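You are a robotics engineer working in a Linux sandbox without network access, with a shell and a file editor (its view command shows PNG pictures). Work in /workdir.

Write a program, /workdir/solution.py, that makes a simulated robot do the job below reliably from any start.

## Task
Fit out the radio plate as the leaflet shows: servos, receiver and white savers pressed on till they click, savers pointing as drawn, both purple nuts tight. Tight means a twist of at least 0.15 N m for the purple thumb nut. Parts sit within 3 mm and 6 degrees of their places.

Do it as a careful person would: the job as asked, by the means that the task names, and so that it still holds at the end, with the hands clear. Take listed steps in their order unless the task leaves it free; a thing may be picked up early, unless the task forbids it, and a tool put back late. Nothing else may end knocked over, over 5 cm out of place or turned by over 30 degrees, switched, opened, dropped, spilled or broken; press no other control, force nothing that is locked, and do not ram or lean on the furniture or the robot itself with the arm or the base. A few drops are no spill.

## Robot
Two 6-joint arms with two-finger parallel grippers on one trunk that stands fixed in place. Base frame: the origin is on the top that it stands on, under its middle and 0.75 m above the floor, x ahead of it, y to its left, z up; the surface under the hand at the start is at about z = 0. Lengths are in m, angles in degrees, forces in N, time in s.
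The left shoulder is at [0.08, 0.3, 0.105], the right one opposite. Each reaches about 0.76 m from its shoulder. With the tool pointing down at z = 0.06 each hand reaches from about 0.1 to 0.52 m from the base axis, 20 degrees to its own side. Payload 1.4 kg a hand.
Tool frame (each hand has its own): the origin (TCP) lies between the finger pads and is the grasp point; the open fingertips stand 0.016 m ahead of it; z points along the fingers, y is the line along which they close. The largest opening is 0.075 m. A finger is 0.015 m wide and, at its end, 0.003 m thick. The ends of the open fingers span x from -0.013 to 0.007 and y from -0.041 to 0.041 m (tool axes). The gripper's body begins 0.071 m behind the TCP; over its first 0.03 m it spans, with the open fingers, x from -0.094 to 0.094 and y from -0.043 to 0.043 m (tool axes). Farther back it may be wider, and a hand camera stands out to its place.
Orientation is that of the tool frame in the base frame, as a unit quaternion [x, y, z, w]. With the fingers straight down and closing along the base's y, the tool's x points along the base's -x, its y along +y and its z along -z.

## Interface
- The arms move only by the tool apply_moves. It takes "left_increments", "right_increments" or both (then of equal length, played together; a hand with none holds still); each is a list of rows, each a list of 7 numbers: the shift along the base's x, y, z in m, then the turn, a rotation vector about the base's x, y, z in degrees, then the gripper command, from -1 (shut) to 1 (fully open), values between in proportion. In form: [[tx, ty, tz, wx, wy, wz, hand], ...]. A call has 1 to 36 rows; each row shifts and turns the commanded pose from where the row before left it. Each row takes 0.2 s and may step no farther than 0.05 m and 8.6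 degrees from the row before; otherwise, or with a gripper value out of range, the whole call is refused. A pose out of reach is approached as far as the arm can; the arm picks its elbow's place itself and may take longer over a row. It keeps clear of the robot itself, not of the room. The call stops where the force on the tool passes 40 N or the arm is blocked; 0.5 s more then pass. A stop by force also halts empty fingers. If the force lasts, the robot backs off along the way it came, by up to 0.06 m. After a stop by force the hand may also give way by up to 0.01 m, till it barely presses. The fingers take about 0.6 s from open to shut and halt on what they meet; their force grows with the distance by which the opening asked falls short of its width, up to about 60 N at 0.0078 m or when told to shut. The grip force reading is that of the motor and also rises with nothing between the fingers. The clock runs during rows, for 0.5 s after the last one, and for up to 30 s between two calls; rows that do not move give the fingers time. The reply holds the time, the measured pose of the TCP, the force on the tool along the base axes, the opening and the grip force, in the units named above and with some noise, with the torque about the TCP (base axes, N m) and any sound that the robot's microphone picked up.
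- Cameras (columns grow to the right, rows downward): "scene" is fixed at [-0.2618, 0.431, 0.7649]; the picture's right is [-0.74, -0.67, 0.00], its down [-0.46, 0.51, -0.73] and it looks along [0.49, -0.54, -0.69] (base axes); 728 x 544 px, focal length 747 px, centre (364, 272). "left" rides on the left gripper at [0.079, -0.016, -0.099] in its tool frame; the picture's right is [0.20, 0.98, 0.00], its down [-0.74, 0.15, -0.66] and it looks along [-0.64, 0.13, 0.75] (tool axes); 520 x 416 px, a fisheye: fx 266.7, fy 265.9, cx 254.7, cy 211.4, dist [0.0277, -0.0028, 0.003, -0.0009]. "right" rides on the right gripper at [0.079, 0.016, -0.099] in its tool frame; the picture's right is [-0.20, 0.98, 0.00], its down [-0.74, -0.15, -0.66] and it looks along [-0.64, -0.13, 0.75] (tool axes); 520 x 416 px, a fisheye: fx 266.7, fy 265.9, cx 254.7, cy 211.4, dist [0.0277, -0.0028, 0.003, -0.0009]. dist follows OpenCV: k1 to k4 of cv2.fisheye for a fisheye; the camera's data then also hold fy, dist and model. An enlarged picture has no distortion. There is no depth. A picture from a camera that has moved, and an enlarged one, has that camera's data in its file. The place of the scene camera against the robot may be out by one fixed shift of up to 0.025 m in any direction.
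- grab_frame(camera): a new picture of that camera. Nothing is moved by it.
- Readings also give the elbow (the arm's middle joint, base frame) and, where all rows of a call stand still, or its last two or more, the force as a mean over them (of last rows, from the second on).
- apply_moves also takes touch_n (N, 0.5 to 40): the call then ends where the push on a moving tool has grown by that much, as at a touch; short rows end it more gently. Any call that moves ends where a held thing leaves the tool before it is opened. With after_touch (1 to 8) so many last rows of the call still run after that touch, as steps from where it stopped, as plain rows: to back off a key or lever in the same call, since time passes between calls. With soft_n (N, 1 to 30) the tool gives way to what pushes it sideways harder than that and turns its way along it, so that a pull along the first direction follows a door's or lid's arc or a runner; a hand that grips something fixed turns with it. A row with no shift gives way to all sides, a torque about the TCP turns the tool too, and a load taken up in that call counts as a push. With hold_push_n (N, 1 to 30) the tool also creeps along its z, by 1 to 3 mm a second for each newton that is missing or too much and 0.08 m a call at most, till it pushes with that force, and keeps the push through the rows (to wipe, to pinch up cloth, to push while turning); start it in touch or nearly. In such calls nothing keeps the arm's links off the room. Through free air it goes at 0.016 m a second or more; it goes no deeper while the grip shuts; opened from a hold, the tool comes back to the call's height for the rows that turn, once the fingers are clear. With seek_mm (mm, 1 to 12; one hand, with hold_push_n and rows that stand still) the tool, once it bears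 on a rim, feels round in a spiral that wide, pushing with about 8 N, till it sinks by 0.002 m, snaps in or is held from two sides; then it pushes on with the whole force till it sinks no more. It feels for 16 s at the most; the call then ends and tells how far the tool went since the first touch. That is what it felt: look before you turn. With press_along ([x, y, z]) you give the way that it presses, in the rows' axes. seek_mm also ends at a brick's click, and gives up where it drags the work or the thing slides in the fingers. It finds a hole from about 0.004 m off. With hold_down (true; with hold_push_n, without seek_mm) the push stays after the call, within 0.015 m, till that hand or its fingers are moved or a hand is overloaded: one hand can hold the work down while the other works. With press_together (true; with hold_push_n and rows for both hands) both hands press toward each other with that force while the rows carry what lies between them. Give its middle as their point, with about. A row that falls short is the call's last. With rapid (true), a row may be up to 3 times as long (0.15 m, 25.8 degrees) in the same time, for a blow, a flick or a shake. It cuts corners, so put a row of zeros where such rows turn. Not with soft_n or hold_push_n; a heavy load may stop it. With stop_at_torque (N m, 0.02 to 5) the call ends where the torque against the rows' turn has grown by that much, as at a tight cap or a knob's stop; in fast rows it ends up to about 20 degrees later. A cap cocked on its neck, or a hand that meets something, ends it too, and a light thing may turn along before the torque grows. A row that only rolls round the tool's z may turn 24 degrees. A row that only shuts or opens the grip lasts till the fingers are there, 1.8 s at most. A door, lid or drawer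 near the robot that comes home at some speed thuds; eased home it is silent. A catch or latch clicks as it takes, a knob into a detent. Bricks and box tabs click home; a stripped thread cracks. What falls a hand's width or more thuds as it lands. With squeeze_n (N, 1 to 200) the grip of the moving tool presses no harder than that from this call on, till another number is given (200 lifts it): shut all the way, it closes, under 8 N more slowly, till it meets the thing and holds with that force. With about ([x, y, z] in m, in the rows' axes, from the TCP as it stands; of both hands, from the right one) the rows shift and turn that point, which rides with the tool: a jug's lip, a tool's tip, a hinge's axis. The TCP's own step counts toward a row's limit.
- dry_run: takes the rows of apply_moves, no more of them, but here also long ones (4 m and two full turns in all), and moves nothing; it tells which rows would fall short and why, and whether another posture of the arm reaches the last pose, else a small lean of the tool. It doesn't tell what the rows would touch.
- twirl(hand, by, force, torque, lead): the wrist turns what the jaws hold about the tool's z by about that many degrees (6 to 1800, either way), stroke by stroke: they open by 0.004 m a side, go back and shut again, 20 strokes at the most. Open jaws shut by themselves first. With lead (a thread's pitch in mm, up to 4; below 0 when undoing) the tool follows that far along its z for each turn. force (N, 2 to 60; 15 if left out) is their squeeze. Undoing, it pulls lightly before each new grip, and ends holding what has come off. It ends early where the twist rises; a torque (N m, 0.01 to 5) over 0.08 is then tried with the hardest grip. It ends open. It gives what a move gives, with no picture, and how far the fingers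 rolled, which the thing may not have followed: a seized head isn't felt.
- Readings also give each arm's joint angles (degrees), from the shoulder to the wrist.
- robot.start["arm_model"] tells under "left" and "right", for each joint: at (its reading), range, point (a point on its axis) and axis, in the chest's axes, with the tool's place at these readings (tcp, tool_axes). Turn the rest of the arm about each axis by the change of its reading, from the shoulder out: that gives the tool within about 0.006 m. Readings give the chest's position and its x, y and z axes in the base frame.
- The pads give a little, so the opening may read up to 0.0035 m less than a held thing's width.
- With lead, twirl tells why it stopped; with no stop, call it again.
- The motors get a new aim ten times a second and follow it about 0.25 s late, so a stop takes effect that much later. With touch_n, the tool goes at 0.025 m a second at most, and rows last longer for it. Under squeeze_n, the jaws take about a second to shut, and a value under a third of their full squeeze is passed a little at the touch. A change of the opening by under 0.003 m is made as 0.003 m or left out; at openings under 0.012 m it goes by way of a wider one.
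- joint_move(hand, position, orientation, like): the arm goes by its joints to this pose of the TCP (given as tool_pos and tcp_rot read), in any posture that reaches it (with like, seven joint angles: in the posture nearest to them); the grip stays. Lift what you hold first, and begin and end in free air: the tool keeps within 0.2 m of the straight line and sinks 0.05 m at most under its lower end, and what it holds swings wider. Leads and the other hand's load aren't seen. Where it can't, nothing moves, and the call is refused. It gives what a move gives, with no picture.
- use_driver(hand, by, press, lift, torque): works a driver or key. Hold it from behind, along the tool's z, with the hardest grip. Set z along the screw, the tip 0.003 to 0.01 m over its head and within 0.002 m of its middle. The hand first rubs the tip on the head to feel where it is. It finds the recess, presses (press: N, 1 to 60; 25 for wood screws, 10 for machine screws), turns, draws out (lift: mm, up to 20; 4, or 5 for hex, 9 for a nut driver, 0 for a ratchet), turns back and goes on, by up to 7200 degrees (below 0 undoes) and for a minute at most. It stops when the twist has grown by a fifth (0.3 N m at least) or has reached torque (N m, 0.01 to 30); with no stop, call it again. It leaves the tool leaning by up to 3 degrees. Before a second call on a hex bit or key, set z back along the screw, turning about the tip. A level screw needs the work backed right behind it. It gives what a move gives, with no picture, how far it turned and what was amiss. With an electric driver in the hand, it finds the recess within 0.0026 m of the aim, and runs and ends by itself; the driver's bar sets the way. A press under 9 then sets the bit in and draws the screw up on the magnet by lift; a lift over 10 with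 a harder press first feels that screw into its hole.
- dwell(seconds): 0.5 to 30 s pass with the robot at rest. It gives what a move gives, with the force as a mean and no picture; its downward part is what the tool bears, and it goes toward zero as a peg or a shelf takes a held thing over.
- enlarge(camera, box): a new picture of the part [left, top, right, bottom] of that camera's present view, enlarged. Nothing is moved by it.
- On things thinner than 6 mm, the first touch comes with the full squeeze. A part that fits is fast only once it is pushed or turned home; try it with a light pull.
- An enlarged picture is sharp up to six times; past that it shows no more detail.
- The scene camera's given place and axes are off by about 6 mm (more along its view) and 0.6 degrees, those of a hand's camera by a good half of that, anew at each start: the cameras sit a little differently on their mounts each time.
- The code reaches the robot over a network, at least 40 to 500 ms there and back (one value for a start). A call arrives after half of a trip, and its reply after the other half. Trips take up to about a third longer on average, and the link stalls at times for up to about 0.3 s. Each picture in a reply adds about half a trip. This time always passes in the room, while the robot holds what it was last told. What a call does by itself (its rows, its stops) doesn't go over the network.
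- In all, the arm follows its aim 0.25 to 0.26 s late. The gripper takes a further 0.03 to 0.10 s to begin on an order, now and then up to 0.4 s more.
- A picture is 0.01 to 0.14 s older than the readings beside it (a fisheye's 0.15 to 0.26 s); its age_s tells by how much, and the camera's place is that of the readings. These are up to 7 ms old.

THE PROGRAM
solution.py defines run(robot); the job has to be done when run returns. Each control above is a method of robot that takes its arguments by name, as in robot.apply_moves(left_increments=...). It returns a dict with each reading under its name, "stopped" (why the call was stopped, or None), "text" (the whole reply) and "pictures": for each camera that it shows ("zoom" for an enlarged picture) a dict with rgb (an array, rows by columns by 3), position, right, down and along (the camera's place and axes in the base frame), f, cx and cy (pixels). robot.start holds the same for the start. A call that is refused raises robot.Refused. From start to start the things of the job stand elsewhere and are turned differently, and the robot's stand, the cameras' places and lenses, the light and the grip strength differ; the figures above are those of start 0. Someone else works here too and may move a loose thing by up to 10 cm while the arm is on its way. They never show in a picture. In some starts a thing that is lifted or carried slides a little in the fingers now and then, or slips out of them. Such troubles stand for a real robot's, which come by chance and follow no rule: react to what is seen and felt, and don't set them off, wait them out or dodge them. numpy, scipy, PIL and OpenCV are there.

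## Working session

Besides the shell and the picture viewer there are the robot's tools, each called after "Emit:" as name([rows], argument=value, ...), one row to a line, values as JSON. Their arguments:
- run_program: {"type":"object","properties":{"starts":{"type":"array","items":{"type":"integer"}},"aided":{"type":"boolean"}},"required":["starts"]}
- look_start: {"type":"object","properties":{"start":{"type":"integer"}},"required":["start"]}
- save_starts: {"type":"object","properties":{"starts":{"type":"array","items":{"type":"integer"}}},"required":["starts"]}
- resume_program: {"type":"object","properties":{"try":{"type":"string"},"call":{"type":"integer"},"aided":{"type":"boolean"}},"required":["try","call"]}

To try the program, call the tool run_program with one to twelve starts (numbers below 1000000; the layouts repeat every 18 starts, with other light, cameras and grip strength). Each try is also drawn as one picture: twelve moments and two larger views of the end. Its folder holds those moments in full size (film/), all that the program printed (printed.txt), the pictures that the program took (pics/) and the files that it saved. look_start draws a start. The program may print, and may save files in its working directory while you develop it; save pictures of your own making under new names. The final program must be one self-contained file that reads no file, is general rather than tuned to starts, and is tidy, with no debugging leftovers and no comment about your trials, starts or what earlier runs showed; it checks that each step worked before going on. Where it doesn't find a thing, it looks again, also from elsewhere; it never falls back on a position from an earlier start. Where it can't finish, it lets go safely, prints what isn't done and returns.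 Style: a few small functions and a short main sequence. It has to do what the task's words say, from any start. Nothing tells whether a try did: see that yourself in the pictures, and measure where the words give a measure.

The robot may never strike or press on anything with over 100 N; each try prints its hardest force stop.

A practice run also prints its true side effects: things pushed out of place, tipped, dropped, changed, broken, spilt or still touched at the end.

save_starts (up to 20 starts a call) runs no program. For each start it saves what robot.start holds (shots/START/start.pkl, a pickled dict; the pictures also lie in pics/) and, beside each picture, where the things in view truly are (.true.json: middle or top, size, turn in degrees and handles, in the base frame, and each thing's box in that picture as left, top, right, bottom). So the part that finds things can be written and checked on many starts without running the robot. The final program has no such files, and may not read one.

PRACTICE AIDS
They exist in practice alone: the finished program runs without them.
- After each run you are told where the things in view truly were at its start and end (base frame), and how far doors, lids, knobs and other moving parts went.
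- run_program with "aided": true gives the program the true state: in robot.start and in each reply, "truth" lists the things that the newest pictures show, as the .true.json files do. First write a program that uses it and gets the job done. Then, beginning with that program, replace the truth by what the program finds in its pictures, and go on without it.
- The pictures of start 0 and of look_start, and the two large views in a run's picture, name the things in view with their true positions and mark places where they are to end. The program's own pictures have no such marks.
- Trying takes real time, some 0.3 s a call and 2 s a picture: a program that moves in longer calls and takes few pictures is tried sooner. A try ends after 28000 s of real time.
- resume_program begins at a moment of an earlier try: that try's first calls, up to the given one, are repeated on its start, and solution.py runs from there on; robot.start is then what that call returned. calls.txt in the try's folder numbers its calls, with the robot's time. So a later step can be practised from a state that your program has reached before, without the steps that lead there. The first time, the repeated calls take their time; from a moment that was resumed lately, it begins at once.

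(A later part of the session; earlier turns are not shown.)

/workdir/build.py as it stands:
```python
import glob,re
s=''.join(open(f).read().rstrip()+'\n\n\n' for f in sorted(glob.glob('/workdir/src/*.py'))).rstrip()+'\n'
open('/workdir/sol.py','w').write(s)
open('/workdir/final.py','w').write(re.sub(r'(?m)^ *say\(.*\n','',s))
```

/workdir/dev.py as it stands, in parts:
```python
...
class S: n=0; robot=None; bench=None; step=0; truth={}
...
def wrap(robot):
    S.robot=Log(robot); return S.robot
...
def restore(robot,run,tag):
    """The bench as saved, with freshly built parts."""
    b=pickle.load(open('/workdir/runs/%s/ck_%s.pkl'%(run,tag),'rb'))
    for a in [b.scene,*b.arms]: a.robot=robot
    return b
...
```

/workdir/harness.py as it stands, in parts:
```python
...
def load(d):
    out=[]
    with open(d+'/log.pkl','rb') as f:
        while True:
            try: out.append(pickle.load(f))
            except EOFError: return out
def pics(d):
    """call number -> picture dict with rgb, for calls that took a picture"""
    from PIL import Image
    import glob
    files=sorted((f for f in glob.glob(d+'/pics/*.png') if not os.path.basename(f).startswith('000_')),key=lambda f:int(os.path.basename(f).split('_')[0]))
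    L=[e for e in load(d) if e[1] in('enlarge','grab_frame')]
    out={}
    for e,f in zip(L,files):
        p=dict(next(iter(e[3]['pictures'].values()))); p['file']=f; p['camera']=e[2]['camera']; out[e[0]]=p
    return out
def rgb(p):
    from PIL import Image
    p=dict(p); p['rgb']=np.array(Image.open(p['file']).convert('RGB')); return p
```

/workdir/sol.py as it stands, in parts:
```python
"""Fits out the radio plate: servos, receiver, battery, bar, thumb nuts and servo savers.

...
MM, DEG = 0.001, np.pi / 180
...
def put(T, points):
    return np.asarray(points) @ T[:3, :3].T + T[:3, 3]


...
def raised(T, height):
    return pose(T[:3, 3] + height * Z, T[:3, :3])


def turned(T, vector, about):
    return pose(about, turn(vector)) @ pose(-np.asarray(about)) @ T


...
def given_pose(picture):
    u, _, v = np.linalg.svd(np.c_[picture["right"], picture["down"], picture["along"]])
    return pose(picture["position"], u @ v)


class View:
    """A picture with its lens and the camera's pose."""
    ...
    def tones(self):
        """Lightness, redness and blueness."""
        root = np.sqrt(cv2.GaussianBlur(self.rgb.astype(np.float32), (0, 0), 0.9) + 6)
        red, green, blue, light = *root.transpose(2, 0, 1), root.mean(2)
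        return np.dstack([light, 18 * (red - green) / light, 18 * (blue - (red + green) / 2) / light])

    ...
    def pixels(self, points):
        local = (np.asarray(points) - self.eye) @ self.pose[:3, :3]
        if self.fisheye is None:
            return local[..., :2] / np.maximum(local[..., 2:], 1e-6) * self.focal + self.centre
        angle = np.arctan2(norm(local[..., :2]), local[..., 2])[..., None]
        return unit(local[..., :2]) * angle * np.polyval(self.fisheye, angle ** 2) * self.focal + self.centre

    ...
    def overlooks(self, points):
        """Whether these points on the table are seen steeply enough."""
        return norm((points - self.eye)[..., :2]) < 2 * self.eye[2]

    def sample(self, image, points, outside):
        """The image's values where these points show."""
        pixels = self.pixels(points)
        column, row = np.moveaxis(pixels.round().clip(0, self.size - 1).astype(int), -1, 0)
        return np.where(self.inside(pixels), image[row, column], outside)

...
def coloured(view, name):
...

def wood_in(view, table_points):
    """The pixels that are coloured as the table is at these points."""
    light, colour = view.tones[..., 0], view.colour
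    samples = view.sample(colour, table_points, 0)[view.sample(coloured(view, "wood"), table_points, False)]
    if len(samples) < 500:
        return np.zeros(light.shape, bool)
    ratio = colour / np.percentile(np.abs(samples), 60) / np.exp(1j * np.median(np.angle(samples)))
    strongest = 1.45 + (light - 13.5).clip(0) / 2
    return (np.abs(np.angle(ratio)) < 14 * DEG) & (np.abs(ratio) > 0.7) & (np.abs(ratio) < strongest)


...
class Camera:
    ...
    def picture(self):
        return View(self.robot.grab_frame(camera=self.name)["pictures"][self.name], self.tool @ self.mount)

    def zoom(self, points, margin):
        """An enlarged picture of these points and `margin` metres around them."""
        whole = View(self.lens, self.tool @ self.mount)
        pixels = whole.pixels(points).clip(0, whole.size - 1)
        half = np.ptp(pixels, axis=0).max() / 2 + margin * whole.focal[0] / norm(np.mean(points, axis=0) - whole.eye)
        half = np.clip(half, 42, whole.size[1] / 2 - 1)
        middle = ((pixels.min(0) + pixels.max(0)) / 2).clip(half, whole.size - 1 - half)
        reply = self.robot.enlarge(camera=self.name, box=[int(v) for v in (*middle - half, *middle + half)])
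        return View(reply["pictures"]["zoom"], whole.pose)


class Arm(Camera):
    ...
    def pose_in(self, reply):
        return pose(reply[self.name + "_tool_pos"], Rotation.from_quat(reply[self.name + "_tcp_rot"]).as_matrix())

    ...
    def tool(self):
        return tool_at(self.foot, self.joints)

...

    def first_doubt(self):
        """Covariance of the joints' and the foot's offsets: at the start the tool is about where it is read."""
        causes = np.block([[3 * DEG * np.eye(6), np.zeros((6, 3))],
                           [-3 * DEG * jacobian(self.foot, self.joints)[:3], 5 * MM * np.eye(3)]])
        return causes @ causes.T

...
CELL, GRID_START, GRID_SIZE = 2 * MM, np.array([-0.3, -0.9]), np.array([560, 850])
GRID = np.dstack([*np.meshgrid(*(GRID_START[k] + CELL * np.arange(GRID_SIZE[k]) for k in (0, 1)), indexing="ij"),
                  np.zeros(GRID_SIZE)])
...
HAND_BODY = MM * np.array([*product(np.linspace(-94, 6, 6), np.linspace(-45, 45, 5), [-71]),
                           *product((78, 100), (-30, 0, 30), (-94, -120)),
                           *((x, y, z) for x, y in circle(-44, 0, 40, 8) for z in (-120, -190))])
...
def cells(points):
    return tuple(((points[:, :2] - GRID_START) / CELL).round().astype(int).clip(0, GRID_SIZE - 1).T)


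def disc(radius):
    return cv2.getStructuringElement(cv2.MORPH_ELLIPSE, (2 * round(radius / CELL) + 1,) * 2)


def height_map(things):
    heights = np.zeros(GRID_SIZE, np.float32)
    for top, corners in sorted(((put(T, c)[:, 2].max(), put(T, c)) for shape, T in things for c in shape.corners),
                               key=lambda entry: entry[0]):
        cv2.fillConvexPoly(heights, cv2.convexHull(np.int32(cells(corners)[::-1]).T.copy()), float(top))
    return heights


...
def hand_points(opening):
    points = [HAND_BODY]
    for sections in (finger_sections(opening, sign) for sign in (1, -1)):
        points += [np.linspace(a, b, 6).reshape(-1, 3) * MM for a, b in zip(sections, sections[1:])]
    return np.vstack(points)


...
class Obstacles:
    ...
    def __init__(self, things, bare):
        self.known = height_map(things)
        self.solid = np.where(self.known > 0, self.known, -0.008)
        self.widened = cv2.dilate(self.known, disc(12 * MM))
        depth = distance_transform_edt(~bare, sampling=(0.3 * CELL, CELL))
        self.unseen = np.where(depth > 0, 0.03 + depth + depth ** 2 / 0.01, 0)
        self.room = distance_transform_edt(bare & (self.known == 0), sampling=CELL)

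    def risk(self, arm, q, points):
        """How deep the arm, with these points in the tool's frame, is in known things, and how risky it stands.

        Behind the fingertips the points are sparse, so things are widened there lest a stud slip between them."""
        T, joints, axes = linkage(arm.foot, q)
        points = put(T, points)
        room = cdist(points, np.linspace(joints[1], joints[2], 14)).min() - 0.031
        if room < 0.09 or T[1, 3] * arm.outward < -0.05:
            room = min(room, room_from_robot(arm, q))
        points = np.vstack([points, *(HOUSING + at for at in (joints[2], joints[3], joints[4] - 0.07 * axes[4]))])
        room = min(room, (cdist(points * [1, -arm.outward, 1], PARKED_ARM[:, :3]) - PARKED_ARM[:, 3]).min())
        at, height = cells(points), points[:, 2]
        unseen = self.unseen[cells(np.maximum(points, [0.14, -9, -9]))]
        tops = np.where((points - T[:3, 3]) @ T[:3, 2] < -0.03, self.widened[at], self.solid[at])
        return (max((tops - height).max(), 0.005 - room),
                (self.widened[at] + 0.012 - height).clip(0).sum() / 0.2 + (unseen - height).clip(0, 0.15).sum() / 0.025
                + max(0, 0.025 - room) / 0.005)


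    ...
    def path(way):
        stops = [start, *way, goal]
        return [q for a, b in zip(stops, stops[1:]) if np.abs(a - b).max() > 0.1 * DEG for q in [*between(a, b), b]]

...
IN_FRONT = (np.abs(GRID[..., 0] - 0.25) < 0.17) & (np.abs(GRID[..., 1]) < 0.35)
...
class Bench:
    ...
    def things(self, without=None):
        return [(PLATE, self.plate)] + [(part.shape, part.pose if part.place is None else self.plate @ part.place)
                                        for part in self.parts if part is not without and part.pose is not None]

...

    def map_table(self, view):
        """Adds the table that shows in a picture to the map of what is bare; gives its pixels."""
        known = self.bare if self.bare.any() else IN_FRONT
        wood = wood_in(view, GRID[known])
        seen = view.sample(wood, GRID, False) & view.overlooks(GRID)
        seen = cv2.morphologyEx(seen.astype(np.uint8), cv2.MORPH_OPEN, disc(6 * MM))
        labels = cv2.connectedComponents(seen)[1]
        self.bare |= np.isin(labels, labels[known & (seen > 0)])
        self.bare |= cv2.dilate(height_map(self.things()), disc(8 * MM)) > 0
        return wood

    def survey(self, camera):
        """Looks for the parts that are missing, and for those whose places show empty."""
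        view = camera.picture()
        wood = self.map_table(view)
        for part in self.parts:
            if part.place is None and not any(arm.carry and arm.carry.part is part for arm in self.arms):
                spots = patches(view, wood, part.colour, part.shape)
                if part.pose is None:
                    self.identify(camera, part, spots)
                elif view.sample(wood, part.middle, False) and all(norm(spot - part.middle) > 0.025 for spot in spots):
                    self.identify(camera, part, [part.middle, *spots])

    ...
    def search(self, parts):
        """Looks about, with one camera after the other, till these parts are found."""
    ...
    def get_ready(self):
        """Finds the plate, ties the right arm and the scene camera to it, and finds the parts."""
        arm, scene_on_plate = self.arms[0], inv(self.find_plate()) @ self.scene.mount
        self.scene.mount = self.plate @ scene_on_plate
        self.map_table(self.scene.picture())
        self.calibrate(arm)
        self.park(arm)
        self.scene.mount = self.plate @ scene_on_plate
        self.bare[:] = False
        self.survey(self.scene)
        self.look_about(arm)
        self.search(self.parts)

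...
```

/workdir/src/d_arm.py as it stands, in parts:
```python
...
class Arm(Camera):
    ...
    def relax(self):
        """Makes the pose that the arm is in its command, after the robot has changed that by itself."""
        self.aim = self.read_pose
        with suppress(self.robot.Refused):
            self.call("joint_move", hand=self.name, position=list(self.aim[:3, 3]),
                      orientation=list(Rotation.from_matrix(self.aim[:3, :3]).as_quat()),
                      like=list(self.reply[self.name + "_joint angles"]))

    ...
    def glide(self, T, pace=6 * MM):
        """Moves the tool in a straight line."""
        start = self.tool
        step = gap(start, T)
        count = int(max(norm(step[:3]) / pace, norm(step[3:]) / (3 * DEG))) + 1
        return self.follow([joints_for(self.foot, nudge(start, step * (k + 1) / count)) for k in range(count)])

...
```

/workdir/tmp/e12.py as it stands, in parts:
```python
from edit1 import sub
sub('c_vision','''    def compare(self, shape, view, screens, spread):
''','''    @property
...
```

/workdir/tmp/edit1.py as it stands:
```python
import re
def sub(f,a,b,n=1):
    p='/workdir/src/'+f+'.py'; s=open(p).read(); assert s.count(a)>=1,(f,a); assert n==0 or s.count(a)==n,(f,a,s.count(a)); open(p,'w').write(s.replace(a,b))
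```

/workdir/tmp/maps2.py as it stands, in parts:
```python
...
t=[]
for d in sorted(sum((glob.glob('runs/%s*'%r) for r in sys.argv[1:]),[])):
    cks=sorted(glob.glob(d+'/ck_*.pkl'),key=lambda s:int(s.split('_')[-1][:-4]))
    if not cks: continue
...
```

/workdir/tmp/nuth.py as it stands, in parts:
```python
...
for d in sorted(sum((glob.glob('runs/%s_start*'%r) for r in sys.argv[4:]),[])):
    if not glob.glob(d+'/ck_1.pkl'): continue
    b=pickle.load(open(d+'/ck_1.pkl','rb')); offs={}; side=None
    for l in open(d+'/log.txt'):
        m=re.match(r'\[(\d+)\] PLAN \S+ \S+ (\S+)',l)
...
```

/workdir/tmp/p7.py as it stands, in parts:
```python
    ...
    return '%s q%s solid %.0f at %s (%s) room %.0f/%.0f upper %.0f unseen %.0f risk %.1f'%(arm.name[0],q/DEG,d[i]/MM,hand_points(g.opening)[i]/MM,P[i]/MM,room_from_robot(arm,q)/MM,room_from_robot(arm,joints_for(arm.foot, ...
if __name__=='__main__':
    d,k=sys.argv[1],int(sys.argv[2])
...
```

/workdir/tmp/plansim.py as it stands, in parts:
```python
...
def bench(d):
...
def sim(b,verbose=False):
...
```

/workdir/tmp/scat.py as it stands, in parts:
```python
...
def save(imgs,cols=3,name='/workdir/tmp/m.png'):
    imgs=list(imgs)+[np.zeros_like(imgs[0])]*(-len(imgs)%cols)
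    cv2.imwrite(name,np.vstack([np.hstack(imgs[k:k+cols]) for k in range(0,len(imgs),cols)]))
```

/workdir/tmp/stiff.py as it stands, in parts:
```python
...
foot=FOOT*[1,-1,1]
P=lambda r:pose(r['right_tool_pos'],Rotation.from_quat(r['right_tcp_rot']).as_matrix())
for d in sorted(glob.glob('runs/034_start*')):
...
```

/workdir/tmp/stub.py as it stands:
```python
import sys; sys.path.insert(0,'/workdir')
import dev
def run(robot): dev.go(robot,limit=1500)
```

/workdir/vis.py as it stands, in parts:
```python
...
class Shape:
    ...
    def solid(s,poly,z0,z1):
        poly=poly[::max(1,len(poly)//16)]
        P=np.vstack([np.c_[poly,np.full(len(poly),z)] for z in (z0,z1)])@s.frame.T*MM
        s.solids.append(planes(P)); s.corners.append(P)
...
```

View /workdir/tmp/m.png

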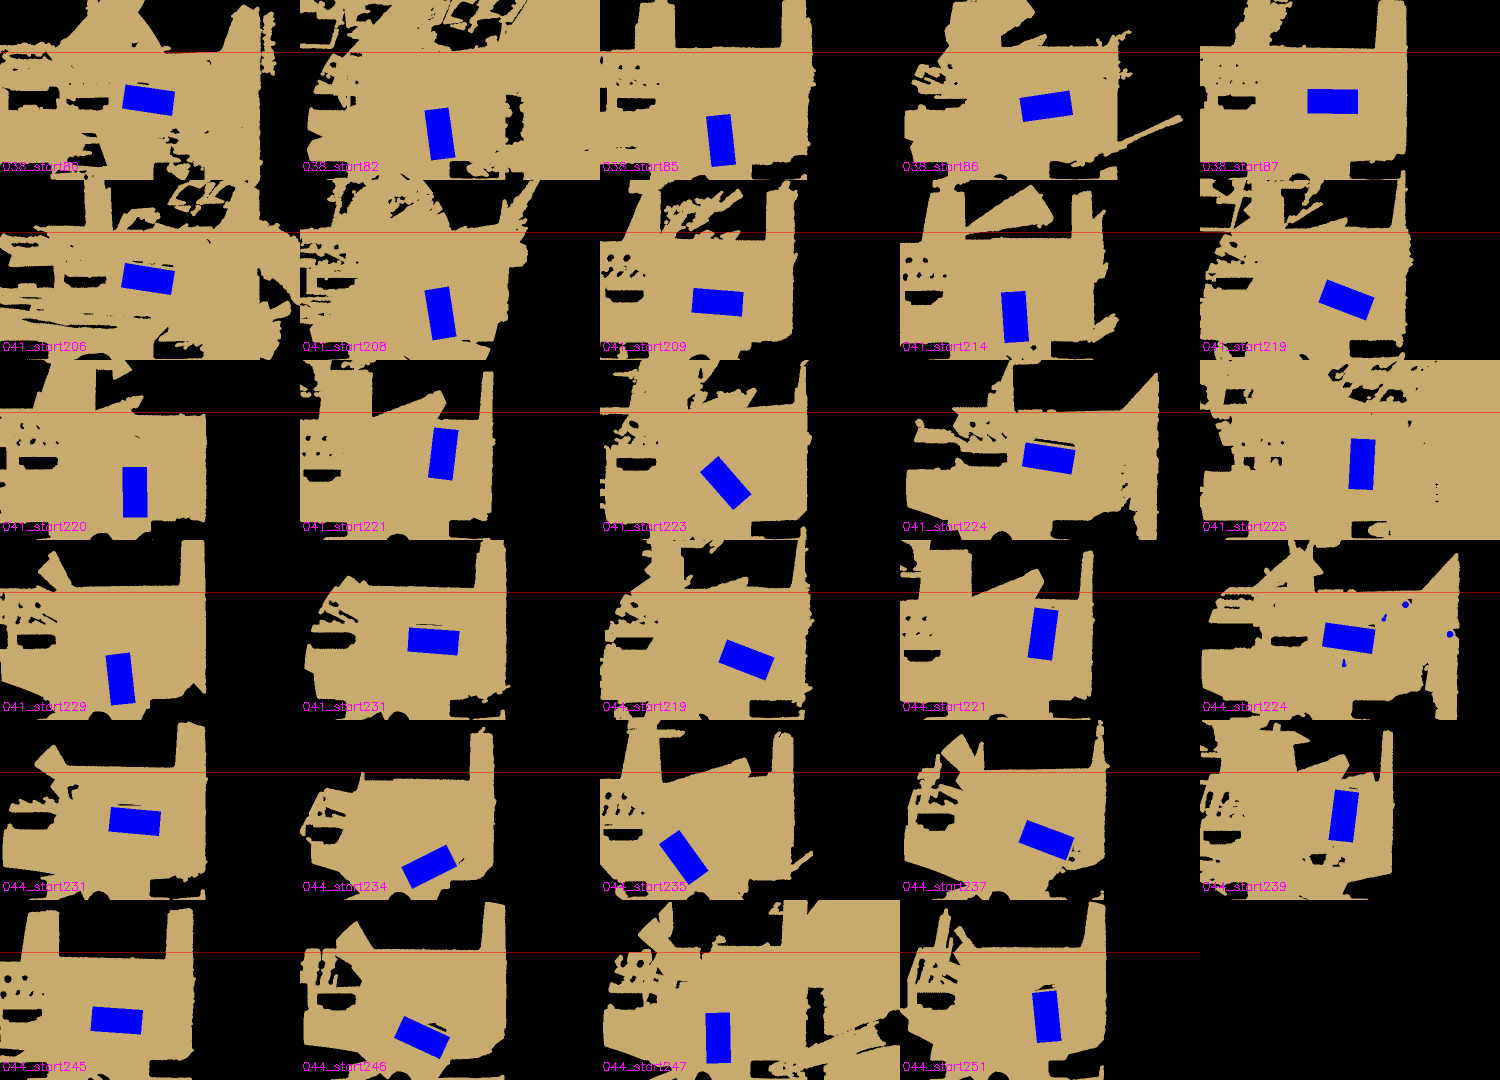

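```bash
cd /workdir && cat > tmp/woodv.py <<'E'
from sol import *; import sol,pickle,glob,sys,re
from harness import *
from PIL import Image
t=[]
for run in sys.argv[1:]:
    d='runs/'+run; pp=pics(d); b=pickle.load(open(d+'/ck_1.pkl','rb'))
    for n,name,k,r in load(d):
        if name=='grab_frame' and k['camera']=='left' and len(t)<6:
            p=rgb(pp[n]); v=View(p,given_pose(p)); w=wood_in(v,GRID[b.bare]); m=v.rgb.copy(); m[w]=m[w]//2+np.array([0,127,0],np.uint8); cv2.putText(m,'%d %s'%(n,np.round(v.eye,2)),(2,12),0,.5,(255,0,255),1); t.append(np.vstack([v.rgb,m]))
Image.fromarray(cv2.resize(np.hstack(t),None,fx=.6,fy=.6,interpolation=cv2.INTER_AREA)).save('tmp/m.png')
E
./py tmp/woodv.py 044_start221 044_start239
```

```text
(no output)
```

View /workdir/tmp/m.png

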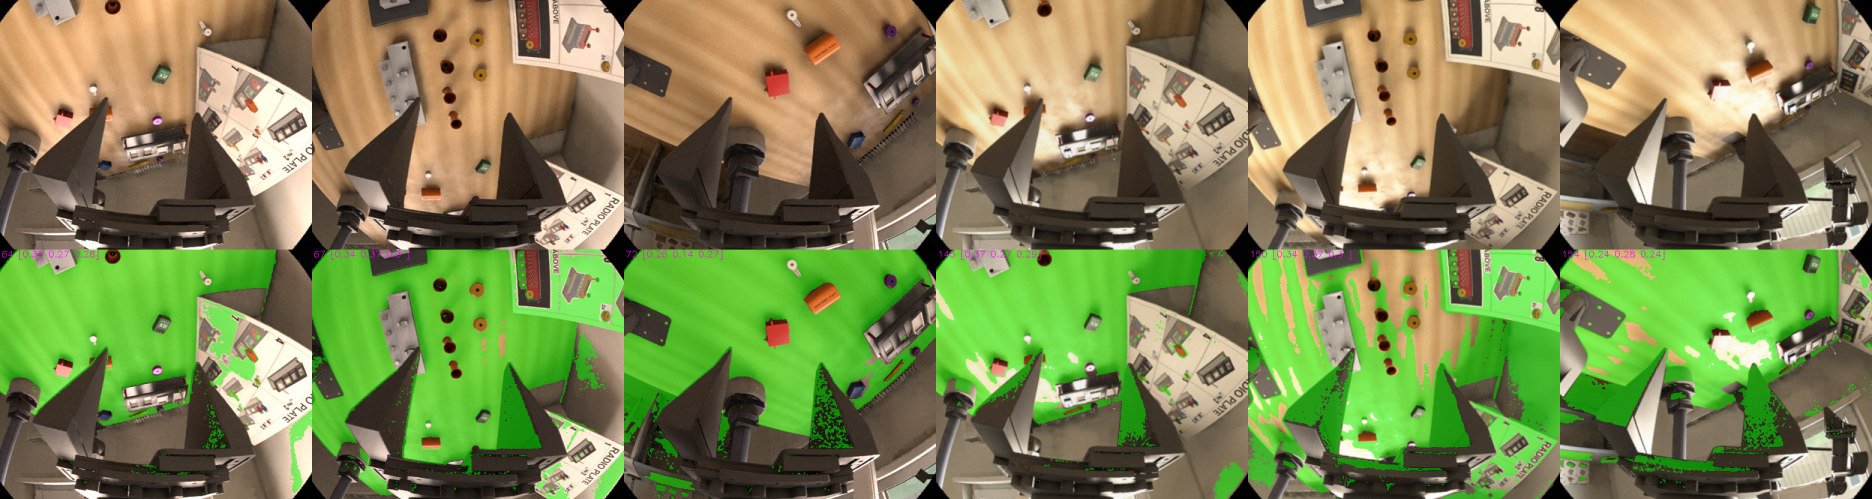

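```bash
cd /workdir && cat > tmp/e51.py <<'E'
from edit1 import sub
sub('c_vision','''def wood_in(view, table_points):
    """The pixels that are coloured as the table is at these points."""
    light, colour = view.tones[..., 0], view.colour
    samples = view.sample(colour, table_points, 0)[view.sample(coloured(view, "wood"), table_points, False)]
''','''def wood_in(view, table_points, clear):
    """Those of the clear pixels that are coloured as the table is at these points."""
    light, colour = view.tones[..., 0], view.colour
    samples = view.sample(colour, table_points, 0)[view.sample(clear & coloured(view, "wood"), table_points, False)]
''')
sub('c_vision','''    return (np.abs(np.angle(ratio)) < 14 * DEG) &''','''    return clear & (np.abs(np.angle(ratio)) < 14 * DEG) &''')
sub('d_arm','''    def zoom(self, points, margin):''','''    def clear_pixels(self, view):
        return np.ones(view.rgb.shape[:2], bool)

    def zoom(self, points, margin):''')
sub('d_arm','''    def first_doubt(self):''','''    def clear_pixels(self, view):
        """The pixels that the hand does not cover."""
        covered = np.zeros(view.rgb.shape[:2], np.uint8)
        covered[int(0.75 * len(covered)):] = 1
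        for finger in np.split(hand_points(self.width)[len(HAND_BODY):], 2):
            cv2.fillConvexPoly(covered, cv2.convexHull(np.int32(view.pixels(put(self.tool, finger)))), 1)
        return cv2.dilate(covered, np.ones((7, 7))) == 0

    def first_doubt(self):''')
sub('g_bench','''    def map_table(self, view):
        """Adds the table that shows in a picture to the map of what is bare; gives its pixels."""
        known = self.bare if self.bare.any() else IN_FRONT
        wood = wood_in(view, GRID[known])
        seen = view.sample(wood, GRID, False) & view.overlooks(GRID)
        seen = cv2.morphologyEx(seen.astype(np.uint8), cv2.MORPH_OPEN, disc(6 * MM))
''','''    def map_table(self, camera):
        """Adds the table that a camera sees to the map of what is bare; gives the picture and the table's pixels."""
        view, known = camera.picture(), self.bare if self.bare.any() else IN_FRONT
        wood = wood_in(view, GRID[known], camera.clear_pixels(view))
        seen = cv2.erode(np.uint8(view.sample(wood, GRID, False) & view.overlooks(GRID)), disc(6 * MM))
''')
sub('g_bench','''disc(8 * MM)) > 0
        return wood
''','''disc(14 * MM)) > 0
        return view, wood
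''')
sub('g_bench','''        view = camera.picture()
        wood = self.map_table(view)
''','''        view, wood = self.map_table(camera)
''')
sub('g_bench','''self.map_table(self.scene.picture())''','''self.map_table(self.scene)''')
sub('e_room','''        self.unseen = np.where(depth > 0, 0.03 + depth + depth ** 2 / 0.01, 0)
''','''        self.unseen = np.where(depth > 0, 0.03 + depth + depth ** 2 / 0.01, 0)
        self.unseen_widened = np.maximum(self.unseen, 0.055 * cv2.dilate(np.uint8(~bare), disc(12 * MM)))
''')
sub('e_room','''        unseen = self.unseen[cells(np.maximum(points, [0.14, -9, -9]))]
        tops = np.where((points - T[:3, 3]) @ T[:3, 2] < -0.03, self.widened[at], self.solid[at])
''','''        behind, ahead = (points - T[:3, 3]) @ T[:3, 2] < -0.03, cells(np.maximum(points, [0.14, -9, -9]))
        tops = np.where(behind, self.widened[at], self.solid[at])
        unseen = np.where(behind, self.unseen_widened[ahead], self.unseen[ahead])
''')
E
cd tmp && python3 e51.py && cd .. && python3 build.py && cat > tmp/remap.py <<'E'
"""Replays the table mapping of runs with the present code."""
from sol import *; import sol,pickle,glob,sys,re,os
from harness import *
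from PIL import Image
def remap(run,left=True):
    d='runs/'+run; pp=pics(d); cks=sorted(glob.glob(d+'/ck_*.pkl'),key=lambda s:int(s.split('_')[-1][:-4]))
    b=pickle.load(open(cks[0],'rb')); last=pickle.load(open(cks[-1],'rb')); L=load(d)
    n1=int(re.search(r'\[(\d+)\] CHECKPOINT 1',open(d+'/log.txt').read())[1])
    b.bare[:]=False; reply=L[0][3]; tr=[]; poses=[p.pose for p in b.parts]; first=True
    for n,name,kw,r in L:
        if 'right_tool_pos' in r: reply=r
        if n<40 and len(r.get('truth',[]))>len(tr): tr=r['truth']
        if name!='grab_frame' or n<10: continue
        if n>n1 and (kw['camera']!='left' or not left): continue
        p=rgb(pp[n]); cam=b.scene
        if kw['camera']!='scene':
            cam=(b if kw['camera']=='right' else last).arms[kw['camera']=='left']; cam.reply=reply; cam.read_pose=cam.pose_in(reply)
        cam.picture=lambda:View(p,cam.tool@cam.mount)
        for q,T in zip(b.parts,poses): q.pose=None if first else T
        b.map_table(cam); first=False; del cam.picture
    for q,T in zip(b.parts,poses): q.pose=T
    return b,tr
if __name__=='__main__':
    t=[]
    for d in sorted(sum((glob.glob('runs/%s*'%r) for r in sys.argv[1:]),[])):
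        if not glob.glob(d+'/ck_1.pkl'): continue
        b,tr=remap(d[5:]); np.save(d+'/bare.npy',b.bare)
        img=np.zeros((*GRID_SIZE,3),np.uint8); img[b.bare]=(200,170,110); img[height_map(b.things())>0]=(0,0,255); img[cells(np.array([[.53,0]]))[0][0]]=(255,0,0)
        img=cv2.resize(img[::-1,::-1][40:400,200:800].copy(),None,fx=.5,fy=.5,interpolation=cv2.INTER_AREA); cv2.putText(img,d[5:],(2,170),0,.4,(255,0,255),1); t.append(img)
    t+=[t[0]*0]*(-len(t)%5)
    Image.fromarray(np.vstack([np.hstack(t[i:i+5]) for i in range(0,len(t),5)])).save('tmp/m.png')
E
./py tmp/remap.py 044 041 038_start8
```

```text
(no output)
```

View /workdir/tmp/m.png

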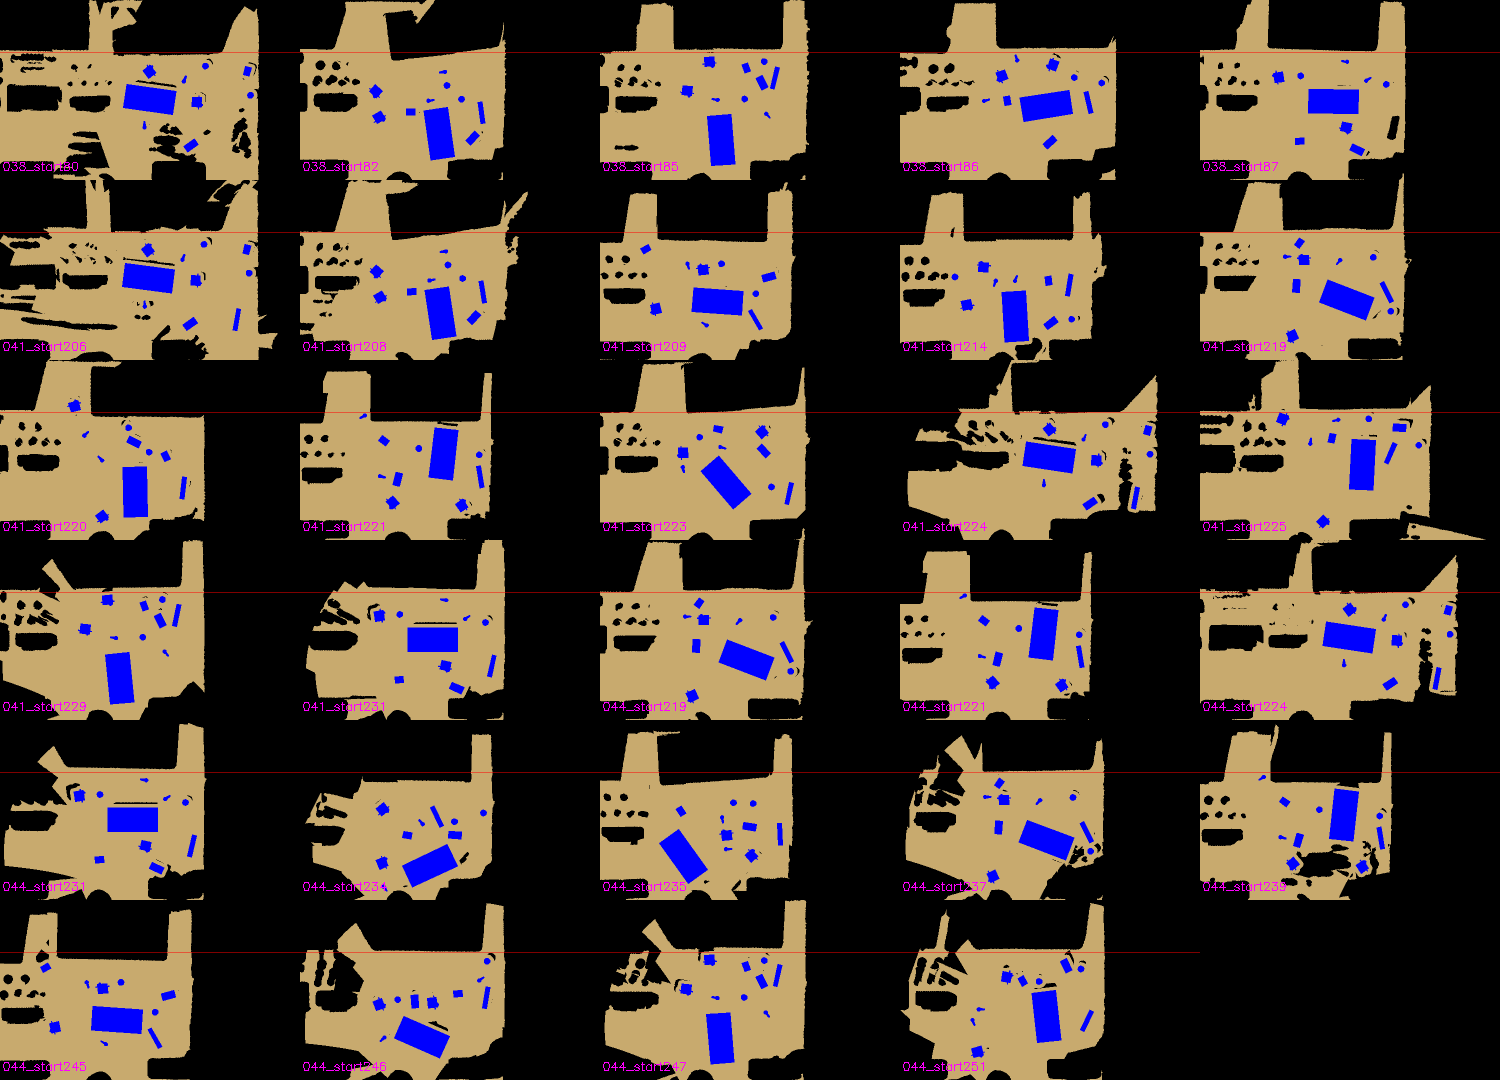

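```bash
cd /workdir && cat > tmp/plansim2.py <<'E'
import sys; sys.path.insert(0,'/workdir/tmp')
from plansim import *; from remap import remap
for run in sys.argv[1:]:
    b=bench('runs/'+run); b.bare=remap(run)[0].bare
    print(int(run.split('start')[1])%18,' | '.join(sim(b)),flush=True)
E
cp sol.py tmp/sol_new.py
(./py tmp/plansim2.py $(cat tmp/all18.txt) 044_start239 041_start206 > tmp/ps_new.txt 2>&1 &
mkdir -p tmp/old && cat tmp/src_v8/*.py > tmp/old/sol.py && sed 's#^from sol import#import sys; sys.path.insert(0,"/workdir/tmp/old"); from sol import#' tmp/plansim.py > tmp/plansim_old.py && ./py tmp/plansim_old.py $(cat tmp/all18.txt) > tmp/ps_old.txt 2>&1; wait); (sed 's/^\([0-9]*\) /\1 old /' tmp/ps_old.txt; sed 's/^\([0-9]*\) /\1 new /' tmp/ps_new.txt) | sort -n -s | cut -c1-330
```

```text
0 old r54/-40(2,2)>r20/0(1,0) | r40/0(0,0)>r54/-45(2,1)>r20/0(0,1) | r26/0(0,1) | r29/0(0,1) | r18/0(1,1) | r24/0(0,1) st243 | r24/0(0,2) st213 | r15/0(0,0) | r15/0(0,0)
0 new r54/-40(2,2)>r20/0(1,0) | r38/0(0,0)>r54/-45(2,1)>r20/0(0,1) | r26/0(0,1) | r29/0(0,1) | r18/0(1,1) | r24/0(0,1) st243 | r24/0(2,2) st207 | r15/0(0,0) | r15/0(0,0)
1 old r38/0(0,0)>r54/-45(2,1)>l20/0(2,2) | r40/0(0,0)>r54/-40(2,2)>r20/0(0,3) | r36/0(2,1) | r29/0(0,1) | r18/0(3,2) | r24/0(0,1) st216 | r24/0(0,1) st150 | l15/0(4,2) | l15/0(2,2)
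1 new r38/0(0,0)>r54/-45(2,1)>l20/0(2,2) | r40/0(0,0)>r54/-40(2,2)>r20/0(0,3) | r36/0(2,1) | r29/0(0,1) | r18/0(1,2) | r24/0(0,1) st216 | r24/0(0,1) st150 | l15/0(4,2) | l15/0(2,2)
2 old r40/0(0,0)>r54/-45(2,1)>r20/0(0,0) | l54/-40(5,4)>r20/0(0,1) | r36/0(0,0) | r29/0(0,2) | r18/0(1,1) | r24/0(0,1) st246 | r24/0(0,2) st204 | r15/0(0,0) | r15/0(0,0)
2 new r40/0(0,0)>r54/-45(2,1)>r20/0(0,0) | l54/-40(8,4)>r20/0(0,1) | r36/0(0,0) | r29/0(0,2) | r18/0(1,1) | r24/0(0,1) st246 | r24/0(0,2) st204 | r15/0(0,0) | r15/0(0,0)
3 old r43/-12(1,1)>r54/40(2,2)>r20/0(0,0) | l54/-40(9,4)>r20/0(0,1) | r36/-24(0,0)>r36/0(0,0) | r29/0(0,1) | r18/0(1,1) | r24/0(0,1) st246 | r24/12(11,2) st261 | r15/12(2,2) | r15/0(0,0)
3 new r38/-12(0,0)>r54/40(2,2)>r20/0(0,0) | l54/-40(8,4)>r20/0(0,1) | r36/-24(0,0)>r36/0(0,0) | r29/0(0,1) | r18/0(1,1) | r24/0(0,1) st246 | r24/12(0,2) st261 | r15/12(2,2) | r15/0(0,0)
4 old r40/12(0,0)>r54/40(2,2)>r20/0(0,0) | l38/-24(12,3)>r54/-45(2,1)>r20/0(0,1) | r36/0(0,1) | r29/0(2,1) | r18/12(2,2) | r24/0(0,1) st216 | r24/0(0,1) st234 | r15/0(0,0) | l15/12(4,5)
4 new r40/12(0,0)>r54/40(2,2)>r20/0(0,0) | l38/-24(4,3)>r54/-45(2,1)>r20/0(0,1) | r36/0(0,1) | r29/0(0,1) | r18/12(4,2) | r24/0(0,1) st216 | r24/0(0,1) st234 | r15/0(0,0) | l15/12(4,5)
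5 old r43/24(4,1)>r54/-40(2,3)>r20/0(0,0) | l54/-40(4,4)>r20/0(0,1) | r26/-24(0,0)>r36/0(0,1) | r29/0(0,1) | r18/0(1,3) | r24/0(0,2) st201 | r24/0(0,1) st213 | r15/0(1,0) | l15/-12(2,2)>r15/0(0,0)
5 new r43/24(4,1)>r54/40(4,2)>r20/0(0,0) | l54/-40(4,4)>r20/0(0,1) | r26/-24(0,0)>r36/0(0,1) | r29/0(0,1) | r18/0(1,3) | r24/0(0,2) st201 | r24/0(1,1) st213 | r15/0(1,0) | l15/-24(3,3)>r15/0(0,0)
5 new r43/24(42,1)>l54/-45(4,4)>r20/0(0,0) | l54/-40(4,4)>r20/0(0,1) | r36/0+5,0(1,1) | r29/0(0,1) | r18/0(1,3) | r24/0(0,2) st201 | r24/0(1,1) st213 | r15/0(1,0) | l15/-24(3,3)>r15/0(0,0)
6 old r40/-12(0,0)>r54/-45(2,1)>r20/0(0,0) | r38/0(0,0)>r54/-45(2,1)>r20/0(0,1) | l36/24(3,2)>r36/0(0,0) | r29/0(0,1) | r18/0(1,1) | l24/-12(2,2)>r24/0(0,1) st237 | r24/-12(0,0) st240 | r15/0(1,0) | l15/0(2,3)
6 new r40/-12(0,0)>r54/-45(2,1)>r20/0(0,0) | r38/0(0,0)>r54/-45(2,1)>r20/0(0,1) | r26/-24(5,0)>r36/0(0,0) | r29/0(0,1) | r18/0(1,1) | l24/-12(2,2)>r24/0(0,1) st237 | r24/-12(0,0) st237 | r15/0(1,0) | l15/0(2,3)
7 old r54/0(1,1)>r54/-45(2,1)>r20/0(0,0) | l54/-40(5,4)>r20/0(0,1) | r36/-12(0,0) | r29/0(0,1) | r18/12+0,10(2,1) | r24/0(2,1) st243 | r24/0(0,1) st243 | r15/0(1,1) | r15/0(1,0)
7 new r38/0(0,0)>r54/-45(2,1)>r20/0(0,0) | r43/-12(1,1)>r54/-45(2,1)>r20/0(0,1) | r36/-12(0,0) | r29/0(0,1) | r18/12+0,10(4,1) | r24/0(2,1) st243 | r24/0(0,1) st243 | r15/0(1,1) | r15/0(1,0)
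8 old r54/40(11,2)>r20/0(0,0) | r43/-12(1,1)>r54/-45(2,1)>r20/0(0,1) | r26/-12(7,1) | r29/24(2,0)>r29/0(0,1) | r18/12(5,1)>r18/0(1,2) | r24/0(0,1) st213 | r24/12(9,0) st216 | r15/0(0,0) | r15/0(0,0)
8 new r40/0(0,0)>r54/-45(2,1)>r20/0(0,0) | r38/-12(1,0)>r54/-45(2,1)>r20/0(0,1) | r36/24(1,0)>r36/0(0,1) | r52/30(2,1)>r29/0(0,1) | r18/0(1,2) | r24/0(0,1) st213 | r24/12(6,0) st216 | r15/0(0,0) | r15/0(0,0)
8 new r54/40(5,2)>r20/0(0,0) | r38/0(1,0)>r54/-45(2,1)>r20/0(0,1) | r26/-12(4,1) | r29/24(2,0)>r29/0(0,1) | r18/0(1,2) | r24/0(0,1) st216 | r24/12(3,0) st213 | r15/0(0,0) | r15/0(0,1)
9 old r54/-40(2,2)>r20/0(0,0) | r54/-45(2,1)>r20/0(0,1) | r36/0(0,0) | r29/0(3,1) | r18/0(1,1) | r24/0(0,1) st249 | r24/0(7,1) st243 | r15/0(1,0) | r15/-12(0,0)
9 new r54/-40(2,2)>r20/0(0,0) | r54/-40(3,2)>r20/0(0,1) | r36/0(0,0) | r29/0(0,1) | r18/0(1,1) | r24/0(0,1) st249 | r24/0(4,1) st243 | r15/0(1,0) | r15/-12(0,0)
10 old r54/-45(4,2)>r20/0(0,2) | l54/-40(4,4)>r20/0(0,1) | r36/0(0,1) | r29/0(1,1) | r18/0(1,1) | r24/0(0,1) st231 | r24/0(0,1) st237 | r15/0(0,1) | r15/0(0,1)
10 new r54/-45(2,2)>r20/0(0,2) | l54/-40(4,4)>r20/0(0,1) | r36/0(0,1) | r29/0(1,1) | r18/0(1,1) | r24/0(0,1) st231 | r24/0(0,1) st237 | r15/0(0,1) | r15/0(0,1)
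11 old l54/-45(5,4)>r20/0(1,1) | r54/-15(1,1)>r54/40(2,2)>r20/0(0,1) | l26/-12(2,3) | r29/0(0,1) | l18/0+10,0(10,3)>r18/0(1,1) | r24/0(0,1) st234 | r24/0(0,1) st240 | r15/0(1,1) | r15/-12(1,0)
11 new l54/-40(8,4)>r20/0(0,1) | r38/-12(0,0)>r54/40(2,2)>r20/0(0,1) | l26/-12(2,3) | r29/0(0,1) | l18/0+10,0(10,3)>r18/0(2,1) | r24/0(0,1) st234 | r24/0(0,1) st240 | r15/0(1,1) | r15/-12(1,0)
12 old r54/-45(2,2)>r20/0(0,0) | r54/-30(1,1)>r54/-45(2,2)>r20/0(0,1) | r26/0(0,1) | r29/0(0,1) | r18/0(1,1) | r24/0(0,1) st249 | r24/0(3,1) st225 | r15/0(0,0) | r15/0(0,0)
12 new r54/-45(2,2)>r20/0(0,0) | r38/-12(0,0)>r54/40(2,2)>r20/0(0,1) | r26/0(0,1) | r29/0(0,1) | r18/0(1,1) | r24/0(0,1) st249 | r24/-12(0,0) st225 | r15/0(0,0) | r15/0(0,0)
13 old r54/-40(2,2)>r20/-12(0,0) | r54/-45(2,1)>r20/-12(0,1) | r36/0(1,0) | r29/0(0,1) | r18/0(1,1) | r24/0(0,1) st225 | r24/0(1,1) st153 | r15/0(0,0) | r15/0(0,0)
13 new r54/-40(2,2)>r20/0(1,0) | r54/-45(2,1)>r20/0(2,1) | r36/0(0,0) | r29/0(0,1) | r18/0(1,1) | r24/0(0,1) st225 | r24/0(1,1) st153 | r15/0(0,0) | r15/0(0,0)
14 old r38/-12(0,0)>r54/-45(2,2)>r20/0(0,0) | l54/-40(4,4)>r20/0(0,1) | r36/0(0,0) | r29/0(2,1) | r18/0(1,1) | r24/0(0,1) st216 | r24/0(3,1) st240 | r15/0(1,0) | r15/0(4,0)
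14 new r38/-12(0,0)>r54/40(2,2)>r20/0(0,0) | l54/-40(8,4)>r20/0(0,1) | r36/0(0,0) | r29/0(2,1) | r18/0(1,1) | r24/0(0,1) st216 | r24/0(1,1) st240 | r15/0(1,0) | r15/0(4,0)
15 old r54/-45(2,2)>r20/0(1,2) | r54/-45(2,2)>r20/0(1,2) | r26/0(0,1) | r52/30(1,1)>r29/0(0,1) | r18/0(7,1) | r24/0(2,1) st213 | r24/0(1,1) st234 | r15/0(2,1) | r15/0(0,1)
15 new r54/-40(2,4)>r20/0(2,2) | r54/-40(2,2)>r20/-12(3,1) | r26/0(0,1) | r52/30(1,1)>r29/0(0,1) | r18/0(8,1) | r24/0(2,1) st213 | r24/0(1,1) st234 | r15/0(2,1) | r15/0(0,1)
16 old r54/40(4,2)>r20/0(0,0) | r38/-12(0,0)>r54/40(2,2)>r20/0(0,1) | r36/0(0,0) | r29/0(2,1) | r18/0(1,1) | l24/0(2,4) st222 | r24/0(4,1) st162 | r15/0(1,0) | r15/0(0,0)
16 new r54/40(4,2)>r20/0(0,0) | r38/-12(0,0)>r54/40(2,2)>r20/0(0,1) | r36/0(0,0) | r29/0(2,1) | r18/0(1,1) | l24/0(2,4) st222 | r24/0(5,1) st162 | r15/0(1,0) | r15/0(0,0)
17 old r40/-12(0,0)>r54/-45(2,1)>r20/0(0,0) | r38/-12(0,0)>r54/-45(2,1)>r20/0(0,1) | r36/0(0,0) | r29/0(6,1) | r18/-12(8,1) | r24/0(0,1) st255 | r24/0(0,1) st246 | r15/0(2,0) | r15/0(0,0)
17 new r40/-12(0,0)>r54/-45(2,1)>r20/0(0,0) | r38/-12(0,0)>r54/-45(2,1)>r20/0(0,1) | r36/0(0,0) | r29/0(1,1) | r18/-12(8,1) | r24/0(0,1) st255 | r24/0(1,1) st246 | r15/0(2,0) | r15/0(0,0)
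```

```bash
cd /workdir && cat > solution.py <<'E'
import sys; sys.path.insert(0,'/workdir')
import dev
from dev import *
def run(robot):
    S.limit=999; r=wrap(robot); b=restore(r,'044_start224',6); arm=b.arms[0]
    arm.reply=robot.start; arm.read_pose=arm.pose_in(robot.start); arm.opening=0; arm.relax()
    def show(tag):
        t=r.grab_frame(camera='scene')['truth']; print(tag,[(x['name'][:8],x['centre'],x['yaw'],x['tilt']) for x in t if x['name'].startswith(('purple','radio plate')) and 'leaf' not in x['name']])
    show('start')
    arm.glide(turned(arm.tool,12*DEG*Z,put(arm.tool,[0,0,.013]))); show('turned')
    arm.glide(raised(arm.tool,.03),3*MM); show('lifted')
E
```

```text
(no output)
```

Emit:
resume_program(try="044_start224", call=630, aided=true)

```text
start 224: the program ran to its end; ended at 1282 s after 6 calls; force stops 0; side effects: radio nut is still touched; picture: runs/045_start224/film.png
truly, at the start (base frame, m): radio plate middle [0.348, -0.185, 0.045], turned 82.0 degrees; orange battery pack middle [0.164, -0.349, 0.015], turned -145.0 degrees; yellow battery bar middle [0.188, -0.531, 0.004], turned -100.0 degrees; blue servo middle [0.336, -0.376, 0.01], turned 18.0 degrees; white servo saver middle [0.428, -0.325, 0.006], turned 67.0 degrees; red servo middle [0.461, -0.187, 0.01], turned 59.0 degrees; white servo saver middle [0.245, -0.164, 0.006], turned 92.0 degrees; green receiver middle [0.458, -0.572, 0.009], turned 74.0 degrees; purple thumb nut middle [0.364, -0.588, 0.008], turned -172.0 degrees; purple thumb nut middle [0.481, -0.409, 0.008], turned -31.0 degrees; camshaft middle [0.45, 0.27, 0.019], turned -90.0 degrees; engine crankcase middle [0.345, 0.27, 0.07], turned -90.0 degrees; crankshaft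 middle [0.487, 0.269, 0.025], turned -90.0 degrees; wooden shaft rest middle [0.47, 0.27, 0.015], turned -90.0 degrees; intake trumpet middle [0.405, 0.125, 0.021], turned -90.0 degrees; brass thumb nut middle [0.47, 0.11, 0.008], turned -90.0 degrees
truly, at the end (base frame, m): radio plate middle [0.341, -0.186, 0.045], turned 85.0 degrees; orange battery pack middle [0.346, -0.12, 0.058], turned 85.0 degrees; yellow battery bar middle [0.346, -0.121, 0.076], turned -95.0 degrees; blue servo middle [0.336, -0.26, 0.038], turned 86.0 degrees; red servo middle [0.339, -0.216, 0.038], turned 85.0 degrees; white servo saver middle [0.245, -0.164, 0.006], turned 92.0 degrees; green receiver middle [0.343, -0.172, 0.052], turned 86.0 degrees; purple thumb nut middle [0.364, -0.588, 0.008], turned -172.0 degrees; purple thumb nut middle [0.314, -0.119, 0.128], turned 35.0 degrees; intake trumpet middle [0.409, -0.031, 0.021], turned -90.0 degrees; intake trumpet middle [0.405, 0.021, 0.021], turned -90.0 degrees; engine crankcase middle [0.345, 0.27, 0.07], turned -90.0 degrees; cylinder head middle [0.336, 0.066, 0.017], turned -89.0 degrees; intake trumpet middle [0.409, 0.073, 0.021], turned -90.0 degrees; camshaft middle [0.45, 0.27, 0.019], turned -90.0 degrees; brass thumb nut middle [0.47, 0.045, 0.008], turned -90.0 degrees
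start [('radio pl', [0.343, -0.187, 0.047], 86.0, 2), ('purple t', [0.364, -0.588, 0.008], -172.0, 0)]
turned [('radio pl', [0.341, -0.186, 0.045], 85.0, 0), ('purple t', [0.364, -0.588, 0.008], -172.0, 0)]
lifted [('radio pl', [0.341, -0.186, 0.045], 85.0, 0), ('purple t', [0.364, -0.588, 0.008], -172.0, 0)]
```

```bash
cd /workdir && cp tmp/stub.py solution.py && python3 build.py && awk 'length>120' final.py
```

```text
(no output)
```

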